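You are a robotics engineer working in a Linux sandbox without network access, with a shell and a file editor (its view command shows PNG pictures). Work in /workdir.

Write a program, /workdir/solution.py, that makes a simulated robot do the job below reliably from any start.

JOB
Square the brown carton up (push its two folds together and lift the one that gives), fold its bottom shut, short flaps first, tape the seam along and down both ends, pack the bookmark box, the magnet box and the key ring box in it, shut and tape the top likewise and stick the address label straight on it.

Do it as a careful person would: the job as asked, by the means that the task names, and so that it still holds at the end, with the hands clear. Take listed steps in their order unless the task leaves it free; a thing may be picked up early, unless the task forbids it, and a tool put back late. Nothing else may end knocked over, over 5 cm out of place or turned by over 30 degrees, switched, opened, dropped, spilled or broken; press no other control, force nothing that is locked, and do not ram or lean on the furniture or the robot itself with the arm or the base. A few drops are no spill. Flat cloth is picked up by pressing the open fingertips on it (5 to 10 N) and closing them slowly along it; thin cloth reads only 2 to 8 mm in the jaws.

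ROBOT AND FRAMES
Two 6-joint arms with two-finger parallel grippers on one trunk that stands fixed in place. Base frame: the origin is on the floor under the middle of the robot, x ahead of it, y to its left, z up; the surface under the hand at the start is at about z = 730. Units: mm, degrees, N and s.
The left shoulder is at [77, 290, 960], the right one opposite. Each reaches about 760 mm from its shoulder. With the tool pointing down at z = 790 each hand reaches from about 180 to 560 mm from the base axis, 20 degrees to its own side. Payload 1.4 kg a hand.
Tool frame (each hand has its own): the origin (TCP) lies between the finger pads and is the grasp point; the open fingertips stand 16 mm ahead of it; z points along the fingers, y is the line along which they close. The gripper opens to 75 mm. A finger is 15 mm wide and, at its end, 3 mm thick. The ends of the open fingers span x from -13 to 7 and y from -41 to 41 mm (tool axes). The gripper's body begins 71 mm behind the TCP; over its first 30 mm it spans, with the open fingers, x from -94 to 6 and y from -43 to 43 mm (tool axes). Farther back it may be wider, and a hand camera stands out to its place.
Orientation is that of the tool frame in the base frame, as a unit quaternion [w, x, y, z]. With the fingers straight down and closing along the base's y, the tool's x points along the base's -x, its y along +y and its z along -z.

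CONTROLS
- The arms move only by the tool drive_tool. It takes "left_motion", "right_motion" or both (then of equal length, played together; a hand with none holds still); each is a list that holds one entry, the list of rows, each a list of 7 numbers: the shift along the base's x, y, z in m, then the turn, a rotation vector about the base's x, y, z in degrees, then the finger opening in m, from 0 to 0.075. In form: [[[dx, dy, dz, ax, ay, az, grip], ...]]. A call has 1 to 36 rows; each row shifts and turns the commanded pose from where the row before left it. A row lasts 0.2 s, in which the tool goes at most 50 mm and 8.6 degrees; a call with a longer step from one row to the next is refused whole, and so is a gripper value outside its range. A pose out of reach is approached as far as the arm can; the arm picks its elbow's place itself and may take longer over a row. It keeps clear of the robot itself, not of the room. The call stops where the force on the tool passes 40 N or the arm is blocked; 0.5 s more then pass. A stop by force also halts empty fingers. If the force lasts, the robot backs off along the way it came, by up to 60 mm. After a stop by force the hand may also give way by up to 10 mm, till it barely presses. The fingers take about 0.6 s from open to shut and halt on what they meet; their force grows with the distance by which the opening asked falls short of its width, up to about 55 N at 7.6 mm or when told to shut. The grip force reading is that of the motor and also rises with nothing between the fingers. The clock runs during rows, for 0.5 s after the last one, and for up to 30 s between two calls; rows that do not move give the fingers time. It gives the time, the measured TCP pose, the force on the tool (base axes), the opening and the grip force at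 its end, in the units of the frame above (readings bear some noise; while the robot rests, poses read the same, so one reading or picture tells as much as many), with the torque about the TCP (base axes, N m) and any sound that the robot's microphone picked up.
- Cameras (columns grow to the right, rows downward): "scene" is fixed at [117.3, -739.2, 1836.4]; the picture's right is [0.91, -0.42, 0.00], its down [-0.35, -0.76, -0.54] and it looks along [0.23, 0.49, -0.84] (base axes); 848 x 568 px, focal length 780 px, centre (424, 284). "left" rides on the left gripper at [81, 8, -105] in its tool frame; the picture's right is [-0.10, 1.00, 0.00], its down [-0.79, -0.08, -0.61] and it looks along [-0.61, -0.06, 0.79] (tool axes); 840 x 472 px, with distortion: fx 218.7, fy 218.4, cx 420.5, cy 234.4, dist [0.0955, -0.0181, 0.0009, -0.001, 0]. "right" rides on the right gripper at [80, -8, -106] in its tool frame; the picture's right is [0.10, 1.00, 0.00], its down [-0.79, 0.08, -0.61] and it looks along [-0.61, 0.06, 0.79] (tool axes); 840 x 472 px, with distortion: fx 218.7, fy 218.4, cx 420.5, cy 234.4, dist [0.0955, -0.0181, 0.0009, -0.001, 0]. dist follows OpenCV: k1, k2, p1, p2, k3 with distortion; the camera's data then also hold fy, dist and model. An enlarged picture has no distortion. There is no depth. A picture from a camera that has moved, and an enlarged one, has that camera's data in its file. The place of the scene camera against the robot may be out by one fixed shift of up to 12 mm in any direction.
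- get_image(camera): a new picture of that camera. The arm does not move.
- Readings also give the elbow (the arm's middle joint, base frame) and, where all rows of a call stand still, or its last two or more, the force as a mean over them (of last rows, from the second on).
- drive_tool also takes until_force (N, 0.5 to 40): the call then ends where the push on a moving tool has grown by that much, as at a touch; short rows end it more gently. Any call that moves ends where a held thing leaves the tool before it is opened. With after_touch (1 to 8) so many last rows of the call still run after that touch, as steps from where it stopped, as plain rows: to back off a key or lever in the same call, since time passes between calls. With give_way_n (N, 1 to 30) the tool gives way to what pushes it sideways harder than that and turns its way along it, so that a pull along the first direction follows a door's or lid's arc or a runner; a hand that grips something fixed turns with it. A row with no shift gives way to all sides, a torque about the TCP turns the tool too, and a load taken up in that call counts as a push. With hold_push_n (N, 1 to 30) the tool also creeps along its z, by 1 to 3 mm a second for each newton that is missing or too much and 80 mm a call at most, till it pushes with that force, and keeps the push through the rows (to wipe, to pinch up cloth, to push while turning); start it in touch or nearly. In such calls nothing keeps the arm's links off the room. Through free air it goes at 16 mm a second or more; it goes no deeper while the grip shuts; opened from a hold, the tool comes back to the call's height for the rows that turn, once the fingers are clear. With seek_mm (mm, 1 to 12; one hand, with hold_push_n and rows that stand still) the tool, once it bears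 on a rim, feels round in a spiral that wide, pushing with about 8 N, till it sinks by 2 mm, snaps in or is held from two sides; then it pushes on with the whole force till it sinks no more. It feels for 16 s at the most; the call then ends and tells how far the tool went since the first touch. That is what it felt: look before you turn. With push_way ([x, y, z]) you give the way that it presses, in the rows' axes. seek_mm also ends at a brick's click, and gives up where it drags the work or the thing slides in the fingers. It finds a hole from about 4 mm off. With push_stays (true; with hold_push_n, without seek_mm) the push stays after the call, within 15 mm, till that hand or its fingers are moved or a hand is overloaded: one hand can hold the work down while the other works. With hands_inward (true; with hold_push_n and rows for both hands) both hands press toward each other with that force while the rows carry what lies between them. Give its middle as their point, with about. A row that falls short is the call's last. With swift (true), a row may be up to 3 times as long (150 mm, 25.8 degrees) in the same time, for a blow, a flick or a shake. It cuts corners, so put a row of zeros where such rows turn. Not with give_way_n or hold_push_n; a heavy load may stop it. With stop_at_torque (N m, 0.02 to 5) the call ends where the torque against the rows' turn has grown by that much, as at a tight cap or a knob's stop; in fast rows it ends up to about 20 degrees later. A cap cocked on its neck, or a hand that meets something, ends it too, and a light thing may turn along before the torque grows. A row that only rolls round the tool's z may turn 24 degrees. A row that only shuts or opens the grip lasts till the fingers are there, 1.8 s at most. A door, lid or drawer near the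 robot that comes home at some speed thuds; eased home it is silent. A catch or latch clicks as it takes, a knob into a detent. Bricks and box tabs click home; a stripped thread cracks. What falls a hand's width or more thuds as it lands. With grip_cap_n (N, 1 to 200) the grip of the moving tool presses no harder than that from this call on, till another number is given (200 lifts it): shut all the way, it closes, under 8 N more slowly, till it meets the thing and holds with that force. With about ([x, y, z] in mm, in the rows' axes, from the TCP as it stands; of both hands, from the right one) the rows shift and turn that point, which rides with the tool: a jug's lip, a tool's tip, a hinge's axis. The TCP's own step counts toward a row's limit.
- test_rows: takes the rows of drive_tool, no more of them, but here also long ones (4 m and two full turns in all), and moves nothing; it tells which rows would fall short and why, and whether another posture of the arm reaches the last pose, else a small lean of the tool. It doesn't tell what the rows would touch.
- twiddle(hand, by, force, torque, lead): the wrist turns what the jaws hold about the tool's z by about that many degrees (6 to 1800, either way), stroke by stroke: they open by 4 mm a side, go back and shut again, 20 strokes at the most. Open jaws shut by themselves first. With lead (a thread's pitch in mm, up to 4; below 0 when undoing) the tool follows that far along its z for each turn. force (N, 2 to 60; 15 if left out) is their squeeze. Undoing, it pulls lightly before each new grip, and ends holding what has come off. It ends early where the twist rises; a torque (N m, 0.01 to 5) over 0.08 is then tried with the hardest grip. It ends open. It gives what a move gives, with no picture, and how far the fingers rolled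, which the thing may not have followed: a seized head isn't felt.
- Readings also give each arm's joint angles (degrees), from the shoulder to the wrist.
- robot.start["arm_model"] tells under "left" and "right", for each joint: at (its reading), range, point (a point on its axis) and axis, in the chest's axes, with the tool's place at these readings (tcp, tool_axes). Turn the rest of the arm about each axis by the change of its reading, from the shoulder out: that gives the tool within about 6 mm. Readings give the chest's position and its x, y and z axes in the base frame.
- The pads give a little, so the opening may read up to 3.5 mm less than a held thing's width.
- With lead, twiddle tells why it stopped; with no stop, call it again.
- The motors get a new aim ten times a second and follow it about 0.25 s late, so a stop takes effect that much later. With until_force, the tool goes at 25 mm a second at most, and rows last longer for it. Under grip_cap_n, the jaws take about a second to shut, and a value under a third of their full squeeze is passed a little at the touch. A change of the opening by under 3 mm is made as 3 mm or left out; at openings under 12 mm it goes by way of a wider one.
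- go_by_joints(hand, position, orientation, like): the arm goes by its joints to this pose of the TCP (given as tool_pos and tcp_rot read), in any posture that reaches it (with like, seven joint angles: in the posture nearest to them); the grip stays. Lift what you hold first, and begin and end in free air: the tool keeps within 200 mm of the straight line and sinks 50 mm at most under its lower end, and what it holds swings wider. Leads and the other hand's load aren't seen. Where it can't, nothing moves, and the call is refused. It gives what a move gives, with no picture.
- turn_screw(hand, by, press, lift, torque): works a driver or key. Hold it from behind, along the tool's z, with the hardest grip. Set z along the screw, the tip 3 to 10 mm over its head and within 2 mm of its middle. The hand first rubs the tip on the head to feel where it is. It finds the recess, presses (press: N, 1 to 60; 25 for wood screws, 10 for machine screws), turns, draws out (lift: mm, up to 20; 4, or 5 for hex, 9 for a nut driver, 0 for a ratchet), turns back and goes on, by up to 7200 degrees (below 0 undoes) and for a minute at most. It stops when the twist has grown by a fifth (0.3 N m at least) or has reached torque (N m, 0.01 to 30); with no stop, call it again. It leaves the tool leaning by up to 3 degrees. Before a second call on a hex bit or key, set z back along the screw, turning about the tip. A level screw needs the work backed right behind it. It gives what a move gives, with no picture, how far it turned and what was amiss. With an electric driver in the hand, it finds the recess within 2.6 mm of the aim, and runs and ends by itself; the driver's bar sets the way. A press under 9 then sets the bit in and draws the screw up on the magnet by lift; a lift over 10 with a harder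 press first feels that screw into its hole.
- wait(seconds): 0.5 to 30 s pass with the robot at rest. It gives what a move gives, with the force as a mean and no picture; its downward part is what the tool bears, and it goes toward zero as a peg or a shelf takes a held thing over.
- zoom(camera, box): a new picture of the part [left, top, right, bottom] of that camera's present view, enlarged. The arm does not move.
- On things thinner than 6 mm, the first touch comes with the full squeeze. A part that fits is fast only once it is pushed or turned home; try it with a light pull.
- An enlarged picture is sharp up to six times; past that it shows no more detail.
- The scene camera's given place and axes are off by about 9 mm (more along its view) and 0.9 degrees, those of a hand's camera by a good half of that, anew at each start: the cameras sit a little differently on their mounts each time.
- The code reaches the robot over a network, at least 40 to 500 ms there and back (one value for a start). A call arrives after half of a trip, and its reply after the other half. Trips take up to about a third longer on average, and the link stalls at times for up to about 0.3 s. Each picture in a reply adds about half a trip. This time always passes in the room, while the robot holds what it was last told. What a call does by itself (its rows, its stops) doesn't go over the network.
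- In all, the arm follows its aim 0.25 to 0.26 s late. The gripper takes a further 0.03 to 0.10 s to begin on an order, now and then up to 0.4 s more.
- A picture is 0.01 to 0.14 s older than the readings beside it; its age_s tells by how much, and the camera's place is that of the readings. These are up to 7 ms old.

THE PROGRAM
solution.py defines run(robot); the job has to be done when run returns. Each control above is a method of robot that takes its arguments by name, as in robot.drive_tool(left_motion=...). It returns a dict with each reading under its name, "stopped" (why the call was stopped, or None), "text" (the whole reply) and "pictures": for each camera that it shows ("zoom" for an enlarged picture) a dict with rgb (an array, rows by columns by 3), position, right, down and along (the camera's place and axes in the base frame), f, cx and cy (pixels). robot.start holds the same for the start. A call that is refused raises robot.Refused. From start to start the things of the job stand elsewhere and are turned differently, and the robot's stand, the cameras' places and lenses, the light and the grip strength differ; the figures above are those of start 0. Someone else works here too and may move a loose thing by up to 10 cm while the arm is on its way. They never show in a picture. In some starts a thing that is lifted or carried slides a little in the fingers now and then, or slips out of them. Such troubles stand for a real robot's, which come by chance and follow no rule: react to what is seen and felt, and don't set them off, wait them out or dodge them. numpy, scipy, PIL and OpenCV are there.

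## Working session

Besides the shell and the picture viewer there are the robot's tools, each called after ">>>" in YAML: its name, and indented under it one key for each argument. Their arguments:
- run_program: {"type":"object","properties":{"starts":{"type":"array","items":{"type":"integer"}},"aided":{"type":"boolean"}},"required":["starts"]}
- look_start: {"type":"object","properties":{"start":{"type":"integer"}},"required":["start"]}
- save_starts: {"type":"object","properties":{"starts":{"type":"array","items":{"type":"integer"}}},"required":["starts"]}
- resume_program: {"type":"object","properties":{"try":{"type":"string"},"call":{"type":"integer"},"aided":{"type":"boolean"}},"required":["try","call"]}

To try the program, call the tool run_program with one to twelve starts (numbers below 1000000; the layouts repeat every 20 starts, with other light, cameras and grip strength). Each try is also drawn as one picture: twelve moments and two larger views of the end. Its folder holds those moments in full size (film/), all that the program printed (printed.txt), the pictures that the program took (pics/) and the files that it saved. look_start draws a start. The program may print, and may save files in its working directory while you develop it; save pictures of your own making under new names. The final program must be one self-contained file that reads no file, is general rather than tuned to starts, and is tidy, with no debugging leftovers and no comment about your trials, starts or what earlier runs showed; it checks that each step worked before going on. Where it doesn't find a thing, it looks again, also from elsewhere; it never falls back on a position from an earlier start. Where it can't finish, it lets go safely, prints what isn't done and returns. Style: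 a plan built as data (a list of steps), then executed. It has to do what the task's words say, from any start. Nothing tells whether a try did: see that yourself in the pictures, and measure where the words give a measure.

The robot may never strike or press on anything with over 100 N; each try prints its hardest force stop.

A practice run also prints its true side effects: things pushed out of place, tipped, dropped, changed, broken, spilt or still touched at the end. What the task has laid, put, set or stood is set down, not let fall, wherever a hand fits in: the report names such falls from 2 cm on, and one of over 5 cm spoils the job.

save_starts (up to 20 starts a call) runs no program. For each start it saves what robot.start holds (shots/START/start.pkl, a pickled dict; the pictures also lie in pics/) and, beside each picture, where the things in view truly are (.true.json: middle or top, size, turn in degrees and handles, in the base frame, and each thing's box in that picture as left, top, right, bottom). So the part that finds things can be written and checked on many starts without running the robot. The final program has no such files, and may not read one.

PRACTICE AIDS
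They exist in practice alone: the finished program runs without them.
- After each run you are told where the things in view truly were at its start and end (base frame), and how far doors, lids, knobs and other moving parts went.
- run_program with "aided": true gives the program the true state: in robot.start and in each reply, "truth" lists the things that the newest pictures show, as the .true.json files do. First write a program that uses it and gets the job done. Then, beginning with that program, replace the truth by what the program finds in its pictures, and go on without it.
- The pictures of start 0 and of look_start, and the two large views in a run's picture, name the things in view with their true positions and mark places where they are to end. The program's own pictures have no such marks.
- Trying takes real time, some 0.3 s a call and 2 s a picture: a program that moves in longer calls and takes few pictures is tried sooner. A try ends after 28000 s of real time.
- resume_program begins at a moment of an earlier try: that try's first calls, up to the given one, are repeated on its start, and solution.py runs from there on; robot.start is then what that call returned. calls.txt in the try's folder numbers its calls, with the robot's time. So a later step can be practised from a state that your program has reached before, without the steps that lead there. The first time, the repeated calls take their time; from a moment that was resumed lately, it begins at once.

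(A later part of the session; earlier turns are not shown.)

>>> run_program:
  starts: [0,8,9,10,11,13,14,16]
  aided: true

```text
start 0: the program ran to its end; ended at 1004 s after 527 calls; force stops 0; side effects: none; picture: runs/090_start0/film.png
truly, at the start (base frame, mm): brown carton middle [374.0, -142.0, 732.0], turned -74.0 degrees; bookmark box middle [524.0, 173.0, 742.0], turned 14.0 degrees; brown carton inside top [332.0, -154.0, 813.0], turned -74.0 degrees; magnet box middle [499.0, 50.0, 746.0], turned -18.0 degrees; key ring box middle [341.0, 78.0, 744.0], turned -61.0 degrees; address label middle [680.0, 113.0, 805.0], turned -113.0 degrees; brown carton back wall middle [418.0, -295.0, 741.0], turned to 178.0 degrees (shut 90.0, open 0.0); brown carton back bottom flap middle [330.0, -320.0, 741.0], turned to 0.0 degrees (shut 90.0, open 0.0); brown carton right wall middle [427.0, -324.0, 735.0], turned to 2.0 degrees (shut 90.0, open 0.0); brown carton right bottom flap middle [342.0, -348.0, 735.0], turned to -0.0 degrees (shut 90.0, open 0.0); brown carton front bottom flap middle [287.0, -167.0, 732.0], turned to 0.0 degrees (shut 90.0, open 0.0); brown carton left wall middle [366.0, -113.0, 738.0], turned to 2.0 degrees (shut 90.0, open 0.0); brown carton back top flap middle [506.0, -270.0, 741.0], turned to 0.0 degrees (shut 90.0, open 0.0); brown carton left bottom flap middle [282.0, -136.0, 738.0], turned to 0.0 degrees (shut 90.0, open 0.0); brown carton front top flap middle [462.0, -116.0, 732.0], turned to 0.0 degrees (shut 90.0, open 0.0); brown carton left top flap middle [450.0, -89.0, 738.0], turned to 0.0 degrees (shut 90.0, open 0.0)
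truly, at the end (base frame, mm): brown carton middle [371.0, -175.0, 861.0], turned -39.0 degrees; bookmark box middle [524.0, 173.0, 742.0], turned 14.0 degrees; brown carton inside top [422.0, -111.0, 906.0], turned -39.0 degrees; magnet box middle [296.0, 257.0, 746.0], turned -1.0 degrees; key ring box middle [415.0, 270.0, 744.0], turned 0.0 degrees; address label middle [680.0, 113.0, 805.0], turned -113.0 degrees; chipboard gift tag middle [170.0, 640.0, 761.0], turned 6.0 degrees; chipboard gift tag middle [340.0, 640.0, 761.0], turned -7.0 degrees; ink pad middle [50.0, 770.0, 768.0], turned 90.0 degrees; teal tape gun middle [478.0, -599.0, 759.0], turned 35.0 degrees; brown carton front bottom flap middle [396.0, -143.0, 912.0], turned to 90.3 degrees (shut 90.0, open 0.0)
truly, parts that move: brown carton back wall turns from 90 (shut) to 0 (open) degrees: 178 at the start, 45 to 178 on the way, 92.3 at the end; brown carton back bottom flap turns from 90 (shut) to 0 (open) degrees: 0 at the start, -4.4 to 90.3 on the way, 90.3 at the end; brown carton right wall turns from 90 (shut) to 0 (open) degrees: 2 at the start, 2 to 135 on the way, 87.7 at the end; brown carton right bottom flap turns from 90 (shut) to 0 (open) degrees: -0 at the start, -1.2 to 130.1 on the way, 90 at the end; brown carton front bottom flap turns from 90 (shut) to 0 (open) degrees: 0 at the start, -1.3 to 90.3 on the way, 90.3 at the end; brown carton left wall turns from 90 (shut) to 0 (open) degrees: 2 at the start, 2 to 135 on the way, 87.7 at the end; brown carton back top flap turns from 90 (shut) to 0 (open) degrees: 0 at the start, -0.9 to 2.7 on the way, 1 at the end; brown carton left bottom flap turns from 90 (shut) to 0 (open) degrees: 0 at the start, -0.2 to 128.7 on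 the way, 90 at the end

start 8: the program ran to its end; ended at 1498 s after 780 calls; force stops 0; side effects: none; picture: runs/090_start8/film.png
truly, at the start (base frame, mm): brown carton middle [359.0, -54.0, 732.0], turned -81.0 degrees; bookmark box middle [457.0, 276.0, 742.0], turned -32.0 degrees; brown carton inside top [315.0, -61.0, 813.0], turned -81.0 degrees; magnet box middle [500.0, 117.0, 746.0], turned -4.0 degrees; key ring box middle [356.0, 132.0, 744.0], turned -47.0 degrees; address label middle [650.0, 192.0, 805.0], turned -114.0 degrees; brown carton left wall middle [354.0, -25.0, 738.0], turned to 2.0 degrees (shut 90.0, open 0.0); brown carton left bottom flap middle [268.0, -38.0, 738.0], turned to 0.0 degrees (shut 90.0, open 0.0); brown carton front bottom flap middle [268.0, -68.0, 732.0], turned to 0.0 degrees (shut 90.0, open 0.0); brown carton back wall middle [383.0, -213.0, 741.0], turned to 178.0 degrees (shut 90.0, open 0.0); brown carton left top flap middle [440.0, -11.0, 738.0], turned to 0.0 degrees (shut 90.0, open 0.0); brown carton back bottom flap middle [293.0, -226.0, 741.0], turned to 0.0 degrees (shut 90.0, open 0.0); brown carton front top flap middle [449.0, -41.0, 732.0], turned to 0.0 degrees (shut 90.0, open 0.0); brown carton right wall middle [387.0, -243.0, 735.0], turned to 2.0 degrees (shut 90.0, open 0.0); brown carton right bottom flap middle [301.0, -256.0, 735.0], turned to -0.0 degrees (shut 90.0, open 0.0); brown carton back top flap middle [473.0, -199.0, 741.0], turned to 0.0 degrees (shut 90.0, open 0.0)
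truly, at the end (base frame, mm): brown carton middle [475.0, -30.0, 782.0], turned -43.0 degrees; address label middle [650.0, 192.0, 805.0], turned -114.0 degrees; chipboard gift tag middle [170.0, 690.0, 761.0], turned 6.0 degrees; chipboard gift tag middle [340.0, 690.0, 761.0], turned -7.0 degrees; teal tape gun middle [476.0, -593.0, 759.0], turned 41.0 degrees; kitchen scale tare button middle [365.0, 774.0, 779.0], slid to -0.0 (shut 0.0, open 2.0); ink pad middle [50.0, 820.0, 768.0], turned 90.0 degrees
truly, parts that move: brown carton left wall turns from 90 (shut) to 0 (open) degrees: 2 at the start, 2 to 135 on the way, 87.6 at the end; brown carton left bottom flap turns from 90 (shut) to 0 (open) degrees: 0 at the start, 0 to 131.3 on the way, 89.7 at the end; brown carton front bottom flap turns from 90 (shut) to 0 (open) degrees: 0 at the start, -0.4 to 90.3 on the way, 90 at the end; brown carton back wall turns from 90 (shut) to 0 (open) degrees: 178 at the start, 45 to 178 on the way, 92.4 at the end; brown carton left top flap turns from 90 (shut) to 0 (open) degrees: 0 at the start, -0.4 to 127.6 on the way, 90 at the end; brown carton back bottom flap turns from 90 (shut) to 0 (open) degrees: 0 at the start, -6.1 to 90.3 on the way, 90 at the end; brown carton front top flap turns from 90 (shut) to 0 (open) degrees: 0 at the start, -1.1 to 90.3 on the way, 90.3 at the end; brown carton right wall turns from 90 (shut) to 0 (open) degrees: 2 at the start, 2 to 135 on the way, 87.6 at the end

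start 9: the program ran to its end; ended at 1002 s after 551 calls; force stops 0; side effects: none; picture: runs/090_start9/film.png
truly, at the start (base frame, mm): bookmark box middle [338.0, 107.0, 742.0], turned -168.0 degrees; brown carton inside top [355.0, -217.0, 813.0], turned -83.0 degrees; magnet box middle [382.0, -41.0, 746.0], turned 1.0 degrees; key ring box middle [235.0, -62.0, 744.0], turned 22.0 degrees; address label middle [558.0, 3.0, 805.0], turned -88.0 degrees; chipboard gift tag middle [240.0, 540.0, 761.0], turned -7.0 degrees; brown carton left bottom flap middle [309.0, -192.0, 738.0], turned to 0.0 degrees (shut 90.0, open 0.0); brown carton front bottom flap middle [309.0, -223.0, 732.0], turned to 0.0 degrees (shut 90.0, open 0.0); brown carton left wall middle [396.0, -182.0, 738.0], turned to 2.0 degrees (shut 90.0, open 0.0); kitchen scale tare button middle [265.0, 624.0, 779.0], slid to -0.0 (shut 0.0, open 2.0); brown carton back bottom flap middle [328.0, -381.0, 741.0], turned to 0.0 degrees (shut 90.0, open 0.0); brown carton back wall middle [419.0, -370.0, 741.0], turned to 178.0 degrees (shut 90.0, open 0.0); brown carton left top flap middle [483.0, -171.0, 738.0], turned to 0.0 degrees (shut 90.0, open 0.0); brown carton right bottom flap middle [335.0, -411.0, 735.0], turned to -0.0 degrees (shut 90.0, open 0.0); brown carton front top flap middle [490.0, -201.0, 732.0], turned to 0.0 degrees (shut 90.0, open 0.0); brown carton right wall middle [422.0, -400.0, 735.0], turned to 2.0 degrees (shut 90.0, open 0.0)
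truly, at the end (base frame, mm): brown carton middle [321.0, -55.0, 861.0], turned -26.0 degrees; bookmark box middle [269.0, 173.0, 742.0], turned -179.0 degrees; brown carton inside top [356.0, 19.0, 906.0], turned -26.0 degrees; magnet box middle [437.0, 172.0, 746.0], turned -1.0 degrees; key ring box middle [227.0, 268.0, 774.0], turned 0.0 degrees; address label middle [550.0, 65.0, 805.0], turned -119.0 degrees; chipboard gift tag middle [240.0, 540.0, 761.0], turned -7.0 degrees; kitchen scale tare button middle [265.0, 624.0, 779.0], slid to -0.0 (shut 0.0, open 2.0); teal tape gun middle [341.0, -619.0, 759.0], turned 36.0 degrees; kitchen scale middle [210.0, 710.0, 769.0], turned 0.0 degrees
truly, parts that move: brown carton left bottom flap turns from 90 (shut) to 0 (open) degrees: 0 at the start, 0 to 129.7 on the way, 89.9 at the end; brown carton front bottom flap turns from 90 (shut) to 0 (open) degrees: 0 at the start, -2.8 to 90.3 on the way, 90.2 at the end; brown carton left wall turns from 90 (shut) to 0 (open) degrees: 2 at the start, 2 to 93.7 on the way, 87.7 at the end; kitchen scale tare button slides from 0 (shut) to 2 (open) mm: -0 at the start, -0 to -0 on the way, -0 at the end; brown carton back bottom flap turns from 90 (shut) to 0 (open) degrees: 0 at the start, -6.6 to 90.3 on the way, 90.2 at the end; brown carton back wall turns from 90 (shut) to 0 (open) degrees: 178 at the start, 86.3 to 178 on the way, 92.3 at the end; brown carton left top flap turns from 90 (shut) to 0 (open) degrees: 0 at the start, 0 to 23.8 on the way, 6.9 at the end; brown carton right bottom flap turns from 90 (shut) to 0 (open) degrees: -0 at the start, -1.4 to 128.8 on the way, 89.9 at the end

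start 10: the program ran to its end; ended at 177 s after 61 calls; force stops 0; side effects: none; picture: runs/090_start10/film.png
truly, at the start (base frame, mm): brown carton middle [400.0, -120.0, 732.0], turned -90.0 degrees; bookmark box middle [436.0, 136.0, 742.0], turned 145.0 degrees; brown carton inside top [355.0, -120.0, 813.0], turned -90.0 degrees; magnet box middle [589.0, -16.0, 746.0], turned -102.0 degrees; key ring box middle [295.0, 158.0, 744.0], turned -82.0 degrees; address label middle [575.0, 120.0, 805.0], turned -90.0 degrees; brown carton left bottom flap middle [313.0, -90.0, 738.0], turned to 0.0 degrees (shut 90.0, open 0.0); brown carton front bottom flap middle [309.0, -120.0, 732.0], turned to 0.0 degrees (shut 90.0, open 0.0); brown carton back bottom flap middle [309.0, -280.0, 741.0], turned to 0.0 degrees (shut 90.0, open 0.0); brown carton left wall middle [400.0, -90.0, 738.0], turned to 2.0 degrees (shut 90.0, open 0.0); chipboard gift tag middle [290.0, 640.0, 761.0], turned -7.0 degrees; brown carton right bottom flap middle [313.0, -310.0, 735.0], turned to -0.0 degrees (shut 90.0, open 0.0); brown carton back wall middle [400.0, -280.0, 741.0], turned to 178.0 degrees (shut 90.0, open 0.0); brown carton right wall middle [400.0, -310.0, 735.0], turned to 2.0 degrees (shut 90.0, open 0.0); chipboard gift tag middle [120.0, 640.0, 761.0], turned 6.0 degrees; brown carton left top flap middle [487.0, -90.0, 738.0], turned to 0.0 degrees (shut 90.0, open 0.0)
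truly, at the end (base frame, mm): brown carton middle [400.0, -120.0, 732.0], turned -90.0 degrees; bookmark box middle [436.0, 136.0, 742.0], turned 145.0 degrees; brown carton inside top [355.0, -120.0, 813.0], turned -90.0 degrees; magnet box middle [589.0, -16.0, 746.0], turned -102.0 degrees; address label middle [575.0, 120.0, 805.0], turned -90.0 degrees; chipboard gift tag middle [290.0, 640.0, 761.0], turned -7.0 degrees; kitchen scale tare button middle [315.0, 724.0, 779.0], slid to -0.0 (shut 0.0, open 2.0); brown carton right bottom flap middle [313.0, -310.0, 735.0], turned to -0.0 degrees (shut 90.0, open 0.0); teal tape gun middle [434.0, -526.0, 759.0], turned 10.0 degrees; brown carton back bottom flap middle [309.0, -280.0, 741.0], turned to 0.0 degrees (shut 90.0, open 0.0); kitchen scale middle [260.0, 810.0, 769.0], turned 0.0 degrees; brown carton right wall middle [400.0, -310.0, 735.0], turned to 2.0 degrees (shut 90.0, open 0.0); brown carton back wall middle [400.0, -280.0, 741.0], turned to 178.0 degrees (shut 90.0, open 0.0)
truly, parts that move: brown carton left bottom flap turns from 90 (shut) to 0 (open) degrees: 0 at the start, 0 to 0 on the way, 0 at the end; brown carton front bottom flap turns from 90 (shut) to 0 (open) degrees: 0 at the start, 0 to 0 on the way, 0 at the end; brown carton back bottom flap turns from 90 (shut) to 0 (open) degrees: 0 at the start, 0 to 0 on the way, 0 at the end; brown carton left wall turns from 90 (shut) to 0 (open) degrees: 2 at the start, 2 to 2 on the way, 2 at the end; brown carton right bottom flap turns from 90 (shut) to 0 (open) degrees: -0 at the start, -0 to -0 on the way, -0 at the end; brown carton back wall turns from 90 (shut) to 0 (open) degrees: 178 at the start, 178 to 178 on the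 way, 178 at the end; brown carton right wall turns from 90 (shut) to 0 (open) degrees: 2 at the start, 2 to 2 on the way, 2 at the end; brown carton left top flap turns from 90 (shut) to 0 (open) degrees: 0 at the start, 0 to 0 on the way, 0 at the end

start 11: the program ran to its end; ended at 783 s after 431 calls; force stops 0; side effects: none; picture: runs/090_start11/film.png
truly, at the start (base frame, mm): brown carton middle [500.0, -170.0, 732.0], turned -90.0 degrees; bookmark box middle [482.0, 166.0, 742.0], turned 4.0 degrees; brown carton inside top [455.0, -170.0, 813.0], turned -90.0 degrees; magnet box middle [557.0, 7.0, 746.0], turned -1.0 degrees; key ring box middle [346.0, 85.0, 744.0], turned 92.0 degrees; address label middle [675.0, 70.0, 805.0], turned -90.0 degrees; brown carton left bottom flap middle [413.0, -140.0, 738.0], turned to 0.0 degrees (shut 90.0, open 0.0); chipboard gift tag middle [220.0, 590.0, 761.0], turned 6.0 degrees; brown carton front bottom flap middle [409.0, -170.0, 732.0], turned to 0.0 degrees (shut 90.0, open 0.0); chipboard gift tag middle [390.0, 590.0, 761.0], turned -7.0 degrees; brown carton back bottom flap middle [409.0, -330.0, 741.0], turned to 0.0 degrees (shut 90.0, open 0.0); brown carton left wall middle [500.0, -140.0, 738.0], turned to 2.0 degrees (shut 90.0, open 0.0); brown carton right bottom flap middle [413.0, -360.0, 735.0], turned to -0.0 degrees (shut 90.0, open 0.0); kitchen scale tare button middle [415.0, 674.0, 779.0], slid to -0.0 (shut 0.0, open 2.0); brown carton back wall middle [500.0, -330.0, 741.0], turned to 178.0 degrees (shut 90.0, open 0.0); brown carton right wall middle [500.0, -360.0, 735.0], turned to 2.0 degrees (shut 90.0, open 0.0)
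truly, at the end (base frame, mm): brown carton middle [359.0, -166.0, 861.0], turned -40.0 degrees; bookmark box middle [482.0, 166.0, 742.0], turned 4.0 degrees; brown carton inside top [411.0, -103.0, 906.0], turned -40.0 degrees; key ring box middle [345.0, 208.0, 744.0], turned -150.0 degrees; address label middle [675.0, 70.0, 805.0], turned -90.0 degrees; teal tape gun middle [442.0, -608.0, 759.0], turned 32.0 degrees; brown carton front bottom flap middle [384.0, -134.0, 912.0], turned to 90.2 degrees (shut 90.0, open 0.0)
truly, parts that move: brown carton left bottom flap turns from 90 (shut) to 0 (open) degrees: 0 at the start, 0 to 128.3 on the way, 90 at the end; brown carton front bottom flap turns from 90 (shut) to 0 (open) degrees: 0 at the start, -0.6 to 90.3 on the way, 90.2 at the end; brown carton back bottom flap turns from 90 (shut) to 0 (open) degrees: 0 at the start, -7.2 to 90.3 on the way, 90.3 at the end; brown carton left wall turns from 90 (shut) to 0 (open) degrees: 2 at the start, 2 to 135 on the way, 87.6 at the end; brown carton right bottom flap turns from 90 (shut) to 0 (open) degrees: -0 at the start, -1.2 to 128.6 on the way, 90 at the end; kitchen scale tare button slides from 0 (shut) to 2 (open) mm: -0 at the start, -0 to -0 on the way, -0 at the end; brown carton back wall turns from 90 (shut) to 0 (open) degrees: 178 at the start, 45 to 178 on the way, 92.4 at the end; brown carton right wall turns from 90 (shut) to 0 (open) degrees: 2 at the start, 2 to 135 on the way, 87.6 at the end

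start 13: the program ran to its end; ended at 790 s after 461 calls; force stops 0; side effects: none; picture: runs/090_start13/film.png
truly, at the start (base frame, mm): brown carton middle [468.0, -160.0, 732.0], turned -92.0 degrees; bookmark box middle [372.0, 143.0, 742.0], turned 117.0 degrees; brown carton inside top [423.0, -159.0, 813.0], turned -92.0 degrees; magnet box middle [497.0, 58.0, 746.0], turned -57.0 degrees; key ring box middle [341.0, -5.0, 744.0], turned -145.0 degrees; address label middle [607.0, 124.0, 805.0], turned -86.0 degrees; chipboard gift tag middle [340.0, 590.0, 761.0], turned -7.0 degrees; brown carton back bottom flap middle [371.0, -317.0, 741.0], turned to 0.0 degrees (shut 90.0, open 0.0); brown carton front bottom flap middle [377.0, -157.0, 732.0], turned to 0.0 degrees (shut 90.0, open 0.0); brown carton left bottom flap middle [382.0, -127.0, 738.0], turned to 0.0 degrees (shut 90.0, open 0.0); brown carton back wall middle [462.0, -320.0, 741.0], turned to 178.0 degrees (shut 90.0, open 0.0); kitchen scale tare button middle [365.0, 674.0, 779.0], slid to -0.0 (shut 0.0, open 2.0); brown carton left wall middle [469.0, -130.0, 738.0], turned to 2.0 degrees (shut 90.0, open 0.0); brown carton back top flap middle [554.0, -323.0, 741.0], turned to 0.0 degrees (shut 90.0, open 0.0); brown carton front top flap middle [559.0, -163.0, 732.0], turned to 0.0 degrees (shut 90.0, open 0.0); brown carton left top flap middle [556.0, -133.0, 738.0], turned to 0.0 degrees (shut 90.0, open 0.0)
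truly, at the end (base frame, mm): brown carton middle [355.0, -161.0, 861.0], turned -41.0 degrees; bookmark box middle [326.0, 219.0, 742.0], turned -180.0 degrees; brown carton inside top [408.0, -99.0, 906.0], turned -41.0 degrees; magnet box middle [493.0, 218.0, 746.0], turned 0.0 degrees; key ring box middle [280.0, 315.0, 774.0], turned -180.0 degrees; address label middle [607.0, 124.0, 805.0], turned -86.0 degrees; teal tape gun middle [456.0, -621.0, 759.0], turned 34.0 degrees; brown carton front bottom flap middle [381.0, -130.0, 912.0], turned to 90.3 degrees (shut 90.0, open 0.0)
truly, parts that move: brown carton back bottom flap turns from 90 (shut) to 0 (open) degrees: 0 at the start, -5.6 to 90.3 on the way, 90.3 at the end; brown carton front bottom flap turns from 90 (shut) to 0 (open) degrees: 0 at the start, -0.3 to 90.3 on the way, 90.3 at the end; brown carton left bottom flap turns from 90 (shut) to 0 (open) degrees: 0 at the start, -0.5 to 127 on the way, 90 at the end; brown carton back wall turns from 90 (shut) to 0 (open) degrees: 178 at the start, 45 to 178 on the way, 92.1 at the end; kitchen scale tare button slides from 0 (shut) to 2 (open) mm: -0 at the start, -0 to -0 on the way, -0 at the end; brown carton left wall turns from 90 (shut) to 0 (open) degrees: 2 at the start, 2 to 135 on the way, 87.9 at the end; brown carton back top flap turns from 90 (shut) to 0 (open) degrees: 0 at the start, -0.5 to 3.8 on the way, 1 at the end; brown carton front top flap turns from 90 (shut) to 0 (open) degrees: 0 at the start, -2.5 to 1.4 on the way, 0.3 at the end

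start 14: the program ran to its end; ended at 864 s after 455 calls; force stops 0; side effects: none; picture: runs/090_start14/film.png
truly, at the start (base frame, mm): brown carton middle [450.0, -220.0, 732.0], turned -90.0 degrees; bookmark box middle [366.0, 138.0, 742.0], turned 136.0 degrees; brown carton inside top [405.0, -220.0, 813.0], turned -90.0 degrees; magnet box middle [519.0, -5.0, 746.0], turned -35.0 degrees; key ring box middle [350.0, -25.0, 744.0], turned -6.0 degrees; address label middle [625.0, 20.0, 805.0], turned -90.0 degrees; chipboard gift tag middle [340.0, 540.0, 761.0], turned -7.0 degrees; brown carton front bottom flap middle [359.0, -220.0, 732.0], turned to 0.0 degrees (shut 90.0, open 0.0); brown carton left bottom flap middle [363.0, -190.0, 738.0], turned to 0.0 degrees (shut 90.0, open 0.0); kitchen scale tare button middle [365.0, 624.0, 779.0], slid to -0.0 (shut 0.0, open 2.0); brown carton left wall middle [450.0, -190.0, 738.0], turned to 2.0 degrees (shut 90.0, open 0.0); brown carton back bottom flap middle [359.0, -380.0, 741.0], turned to 0.0 degrees (shut 90.0, open 0.0); brown carton back wall middle [450.0, -380.0, 741.0], turned to 178.0 degrees (shut 90.0, open 0.0); brown carton left top flap middle [537.0, -190.0, 738.0], turned to 0.0 degrees (shut 90.0, open 0.0); brown carton front top flap middle [541.0, -220.0, 732.0], turned to 0.0 degrees (shut 90.0, open 0.0); brown carton back top flap middle [541.0, -380.0, 741.0], turned to 0.0 degrees (shut 90.0, open 0.0)
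truly, at the end (base frame, mm): brown carton middle [363.0, -179.0, 861.0], turned -38.0 degrees; bookmark box middle [326.0, 169.0, 742.0], turned -180.0 degrees; brown carton inside top [413.0, -114.0, 906.0], turned -38.0 degrees; magnet box middle [493.0, 169.0, 746.0], turned -1.0 degrees; address label middle [625.0, 20.0, 805.0], turned -90.0 degrees; teal tape gun middle [475.0, -616.0, 759.0], turned 33.0 degrees; brown carton front bottom flap middle [388.0, -147.0, 912.0], turned to 90.2 degrees (shut 90.0, open 0.0)
truly, parts that move: brown carton front bottom flap turns from 90 (shut) to 0 (open) degrees: 0 at the start, -0.6 to 90.3 on the way, 90.2 at the end; brown carton left bottom flap turns from 90 (shut) to 0 (open) degrees: 0 at the start, -0.1 to 129.5 on the way, 90 at the end; kitchen scale tare button slides from 0 (shut) to 2 (open) mm: -0 at the start, -0 to -0 on the way, -0 at the end; brown carton left wall turns from 90 (shut) to 0 (open) degrees: 2 at the start, 2 to 135 on the way, 87.6 at the end; brown carton back bottom flap turns from 90 (shut) to 0 (open) degrees: 0 at the start, -7.5 to 90.3 on the way, 90.3 at the end; brown carton back wall turns from 90 (shut) to 0 (open) degrees: 178 at the start, 45 to 178 on the way, 92.4 at the end; brown carton left top flap turns from 90 (shut) to 0 (open) degrees: 0 at the start, 0 to 17.6 on the way, 4.6 at the end; brown carton front top flap turns from 90 (shut) to 0 (open) degrees: 0 at the start, -1.7 to 1.3 on the way, 0.1 at the end

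start 16: the program ran to its end; ended at 787 s after 425 calls; force stops 0; side effects: none; picture: runs/090_start16/film.png
truly, at the start (base frame, mm): bookmark box middle [480.0, 97.0, 742.0], turned 80.0 degrees; brown carton inside top [337.0, -253.0, 813.0], turned -85.0 degrees; magnet box middle [557.0, -94.0, 746.0], turned -72.0 degrees; key ring box middle [381.0, -82.0, 744.0], turned -164.0 degrees; address label middle [592.0, 67.0, 805.0], turned -69.0 degrees; chipboard gift tag middle [290.0, 540.0, 761.0], turned -7.0 degrees; kitchen scale tare button middle [315.0, 624.0, 779.0], slid to -0.0 (shut 0.0, open 2.0); brown carton left bottom flap middle [292.0, -227.0, 738.0], turned to 0.0 degrees (shut 90.0, open 0.0); brown carton front bottom flap middle [291.0, -258.0, 732.0], turned to 0.0 degrees (shut 90.0, open 0.0); brown carton left wall middle [379.0, -219.0, 738.0], turned to 2.0 degrees (shut 90.0, open 0.0); brown carton back bottom flap middle [306.0, -417.0, 741.0], turned to 0.0 degrees (shut 90.0, open 0.0); brown carton back wall middle [397.0, -408.0, 741.0], turned to 178.0 degrees (shut 90.0, open 0.0); brown carton right bottom flap middle [313.0, -447.0, 735.0], turned to -0.0 degrees (shut 90.0, open 0.0); brown carton left top flap middle [466.0, -211.0, 738.0], turned to 0.0 degrees (shut 90.0, open 0.0); brown carton front top flap middle [473.0, -241.0, 732.0], turned to 0.0 degrees (shut 90.0, open 0.0); brown carton right wall middle [400.0, -439.0, 735.0], turned to 2.0 degrees (shut 90.0, open 0.0)
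truly, at the end (base frame, mm): brown carton middle [343.0, -258.0, 732.0], turned -17.0 degrees; bookmark box middle [274.0, 172.0, 742.0], turned 0.0 degrees; magnet box middle [443.0, 167.0, 746.0], turned 31.0 degrees; key ring box middle [231.0, 265.0, 774.0], turned 0.0 degrees; brown carton back bottom flap middle [334.0, -308.0, 855.0], turned to 90.2 degrees (shut 90.0, open 0.0); chipboard gift tag middle [290.0, 540.0, 761.0], turned -7.0 degrees; brown carton back wall middle [349.0, -260.0, 895.0], turned to 92.4 degrees (shut 90.0, open 0.0); brown carton left bottom flap middle [264.0, -282.0, 812.0], turned to 89.9 degrees (shut 90.0, open 0.0); brown carton right bottom flap middle [400.0, -324.0, 815.0], turned to 89.9 degrees (shut 90.0, open 0.0); brown carton front bottom flap middle [328.0, -306.0, 772.0], turned to 90.2 degrees (shut 90.0, open 0.0); brown carton left wall middle [239.0, -226.0, 814.0], turned to 87.6 degrees (shut 90.0, open 0.0); ink pad middle [0.0, 670.0, 768.0], turned 90.0 degrees; brown carton right wall middle [453.0, -292.0, 814.0], turned to 87.6 degrees (shut 90.0, open 0.0); teal tape gun middle [450.0, -614.0, 759.0], turned 41.0 degrees; brown carton back top flap middle [376.0, -172.0, 894.0], turned to 1.2 degrees (shut 90.0, open 0.0); brown carton left top flap middle [264.0, -142.0, 814.0], turned to -0.2 degrees (shut 90.0, open 0.0)
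truly, parts that move: kitchen scale tare button slides from 0 (shut) to 2 (open) mm: -0 at the start, -0 to -0 on the way, -0 at the end; brown carton left bottom flap turns from 90 (shut) to 0 (open) degrees: 0 at the start, 0 to 129.7 on the way, 89.9 at the end; brown carton front bottom flap turns from 90 (shut) to 0 (open) degrees: 0 at the start, 0 to 90.3 on the way, 90.2 at the end; brown carton left wall turns from 90 (shut) to 0 (open) degrees: 2 at the start, 2 to 135 on the way, 87.6 at the end; brown carton back bottom flap turns from 90 (shut) to 0 (open) degrees: 0 at the start, -5.1 to 90.3 on the way, 90.2 at the end; brown carton back wall turns from 90 (shut) to 0 (open) degrees: 178 at the start, 45 to 178 on the way, 92.4 at the end; brown carton right bottom flap turns from 90 (shut) to 0 (open) degrees: -0 at the start, -1.1 to 131.3 on the way, 89.9 at the end; brown carton left top flap turns from 90 (shut) to 0 (open) degrees: 0 at the start, -0.2 to 11 on the way, -0.2 at the end
```

```bash
cd /workdir/dev; ./S 90
```

```text
090_start0: last step 9 FAILED cpu 90 rej 6
    Trying to find the things: the key ring box can't be found.
    Trying to set the boxes aside: the fingers met something beside the magnet box.
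    Trying to check the bottom's tape: tape is missing on the top.
    Trying to check the bottom's tape: no free way for the left hand.
    Trying to check the bottom's tape: no free way for the left hand.
090_start10: last step 1 FAILED cpu 71 rej 0
    Trying to set the boxes aside: there is no room to set the boxes aside.
    Trying to set the boxes aside: there is no room to set the boxes aside.
    Trying to set the boxes aside: there is no room to set the boxes aside.
090_start11: last step 9 FAILED cpu 55 rej 5
    About to check the bottom's tape: the carton has moved.
    Trying to check the bottom's tape: tape is missing on the top.
    Trying to check the bottom's tape: no free way for the left hand.
    Trying to check the bottom's tape: no free way for the left hand.
090_start13: last step 9 FAILED cpu 58 rej 7
    Trying to check the bottom's tape: tape is missing on the top and the left end.
    Trying to check the bottom's tape: no free way for the left hand.
    Trying to check the bottom's tape: no free way for the left hand.
090_start14: last step 9 FAILED cpu 57 rej 4
    Trying to set the boxes aside: stopped in row 5 (left hand): the held thing left the tool.
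    About to check the bottom's tape: the carton has moved.
    Trying to check the bottom's tape: tape is missing on the top.
    Trying to check the bottom's tape: no free way for the left hand.
    Trying to check the bottom's tape: no free way for the left hand.
090_start16: last step 12 FAILED cpu 67 rej 17
    About to stand it on its bottom: the carton has moved.
    Trying to stand it on its bottom: there is no room to stand the carton up.
    Trying to stand it on its bottom: the carton can't be found.
    Trying to stand it on its bottom: the carton can't be found.
090_start8: last step 20 FAILED cpu 74 rej 2
    About to pack the key ring box: the key ring box has moved.
    Trying to check the top's tape: tape is missing on the top.
    Trying to check the top's tape: no free way for the left hand.
    Trying to check the top's tape: no free way for the left hand.
090_start9: last step 11 FAILED cpu 78 rej 12
    Trying to square the carton up: stopped in row 3 (right hand): the held thing left the tool.
    Trying to stand it bottom up: there is no room to stand the carton.
    Trying to tip it over: right hand out of reach, approached as far as the arm can: row 5 (row 5: the arm would meet the robot's body.
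    Backing off: right hand out of reach, approached as far as the arm can: row 2 (row 2: the arm would meet the robot's body.
    Trying to tip it over: right hand out of reach, approached as far as the arm can: row 4 (row 4: the arm would meet the robot's body.
    Backing off: right hand out of reach, approached as far as the arm can: row 3 (row 3: the arm would meet the robot's body.
    Trying to tip it over: right hand out of reach, approached as far as the arm can: row 3 (row 3: the arm would meet the robot's body.
```

```bash
cd /workdir/dev; cat > R <<'E'
#!/bin/bash
# R RUN STEP : the roller's way
./T $1 $2 | grep -E "(roll|climb)/m" | sed -E 's/^#[0-9]+ (r|c)[a-z]+\/m R\[([^]]*)\].*F\[[-0-9]+,[-0-9]+,([-0-9]+)\]/\1\2/; s/ g2[0-9]//; s/ (d|c)\[[^]]*\]//g; s/ w[0-9]+//; s/ [bt]:[-0-9,]+//g; s/ *>> heard: /:/; s/rip/r/; s/snap/SNAP/; s/^r//; s/ //g' | sed -n "${3:-4},${4:-32}p" | tr '\n' ' '; echo
E
chmod +x R; for r in 0 8 9 11 13 14 16; do echo "-- $r"; ./R 090_start$r 8; done; ./R 090_start8 19
cat > tp.py <<'E'
"""tp.py RUN:STEP ... : the views of the tape check, cropped"""
from off import *
import re
ims=[]
for a in sys.argv[1:]:
    r,k=a.split(':'); L=open(rundir(r)+'/log.txt').read().split(f'== {k} ')[1]; p=int(re.search(r'see carton p(\d+)',L)[1]); c=obj(r,f'fit{p:03d}')['fit'].thing
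    for v in shots(r,[p-1,p]):
        u=v.pixels(c.at(0,30*SIDE[v.hand],30)[None])[0].astype(int); im=cv2.getRectSubPix(v.rgb,(260,220),(float(u[0]),float(u[1]))); im=cv2.resize(im,None,fx=1.3,fy=1.3,interpolation=cv2.INTER_CUBIC)
        cv2.putText(im,a[4:]+v.hand[0],(3,14),0,.5,(255,255,255)); ims.append(im)
save(tile(ims,4))
E
python3 tp.py 090_start0:9 090_start8:9 090_start8:20 090_start11:9 090_start13:9 090_start14:9
```

```text
-- 0
2,-128,-39 3,-118,-41:r 3,-118,-27 3,-118,-12 c-1,-118,3 c1,-116,9 c1,-113,15 c-2,-96,18 4,-83,16:SNAP,r 0,-58,15:r 1,-17,17:r -1,15,17:r -2,40,16:r -5,62,15:r -6,81,14:r -1,102,13:r 1,117,13:r 4,154,2 1,135,-1 1,133,-11 -1,122,-12:r -1,122,-24:r -2,123,-43 0,140,-43 0,157,-40 1,175,-40 1,191,-41 1,200,-40 1,209,-40:SNAP 
-- 8
2,-129,-40 1,-114,-42 1,-114,-28 1,-113,-13 c2,-114,4 c1,-113,9 c1,-109,15 c1,-104,19 5,-85,17:r 1,-53,17:r -1,-16,18:r -1,12,18:r -1,45,17:r -2,63,16:r -3,84,14:r 1,98,13:r 0,116,13:r 5,153,3 2,136,1 1,136,-10 -2,121,-15:r -2,121,-26:r -2,122,-40:r -1,138,-43 -2,153,-40 0,174,-40 -1,189,-40 1,200,-41 4,211,-40:SNAP 
-- 9
3,-128,-39 3,-116,-40:r 3,-116,-28 0,-116,-11 c0,-116,2 c0,-115,8 c0,-112,13 c-1,-98,19 4,-83,16:SNAP,r 1,-55,16:r 0,-18,17:r 0,15,17:r -3,43,16:r -4,60,15:r -2,82,15:r -1,98,14:r 2,119,14:r 3,155,2 0,135,-1 1,134,-10 2,123,-14:r 0,123,-23 -2,123,-41:r 1,141,-44 -2,158,-40 -1,175,-40 2,191,-40 2,201,-40 0,210,-41 
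-- 11
3,-130,-39 1,-117,-40:r 1,-117,-28 1,-117,-12 c1,-117,4 c1,-116,9 c1,-112,15 c0,-99,21 6,-81,16:SNAP,r 1,-57,17:r -1,-17,17:r -1,13,16:r -1,44,17:r -4,62,16:r -3,81,16:r -2,99,15:r 0,118,15:r 3,156,2 1,135,1 0,132,-12 -1,123,-12:r -1,123,-24:r -1,123,-41:r 0,140,-44 0,157,-40 0,175,-40 2,190,-40 2,200,-40 -1,210,-41 
-- 13
1,-130,-40 2,-123,-40:r 2,-124,-28 1,-124,-10 c1,-123,3 c2,-120,7 c2,-118,12 c-1,-97,16 5,-82,14:SNAP,r -2,-56,14:r 1,-18,14:r -1,15,14:r -1,42,14:r,rip -2,62,14:r -1,82,13:r -2,100,13:r 2,126,4 0,146,-1 2,133,-1 0,130,-10 -4,119,-11:r -2,119,-26 -2,119,-41 2,140,-45 2,159,-41 0,174,-40 3,192,-39 3,201,-40:SNAP 2,210,-39 
-- 14
2,-129,-40 1,-117,-41:r 1,-117,-27 1,-117,-12 c1,-117,2 c1,-116,7 c2,-112,14 c-2,-97,19 6,-83,16:SNAP,r 1,-56,17:r 1,-17,17:r -1,15,16:r -2,45,15:r -3,63,14:r -3,82,14:r -1,101,14:r 1,117,14:r 2,154,1 0,133,0 0,132,-10 -2,122,-14:r -2,122,-25 -2,121,-42:r 3,141,-43 1,158,-41 0,175,-39 2,191,-39 1,200,-39 2,211,-40:SNAP 
-- 16
2,-130,-40 1,-116,-42 2,-116,-26 1,-116,-14 c1,-117,3 c1,-117,7 c3,-112,14 c2,-109,19 c-2,-96,22 6,-84,18:r 0,-56,18:r 0,-17,18:r -1,14,18:r -1,43,17:r -3,60,16:r -4,83,15:r 0,99,14:r 2,118,15:r 3,152,2 1,135,1 0,132,-10 0,123,-13:r 0,124,-26:r 0,124,-41:r 0,142,-42 -2,159,-41 0,175,-41 1,189,-40 2,200,-38 
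3,-130,-39 2,-119,-42:r 3,-119,-28 3,-120,-13 c-1,-120,2 c-1,-119,5 c0,-115,11 c-2,-111,16 c-3,-99,21 3,-83,16:SNAP,r -2,-57,16:r 0,-19,16:r -1,15,17:r -3,45,15:r -4,62,14:r -5,82,12:r -2,102,12:r 0,117,11:r 6,152,1 0,136,-2 0,133,-13 3,130,-16:r 0,129,-27:r -2,129,-42:r -2,141,-40 -3,156,-39 1,174,-39 2,190,-40 1,200,-41 
```

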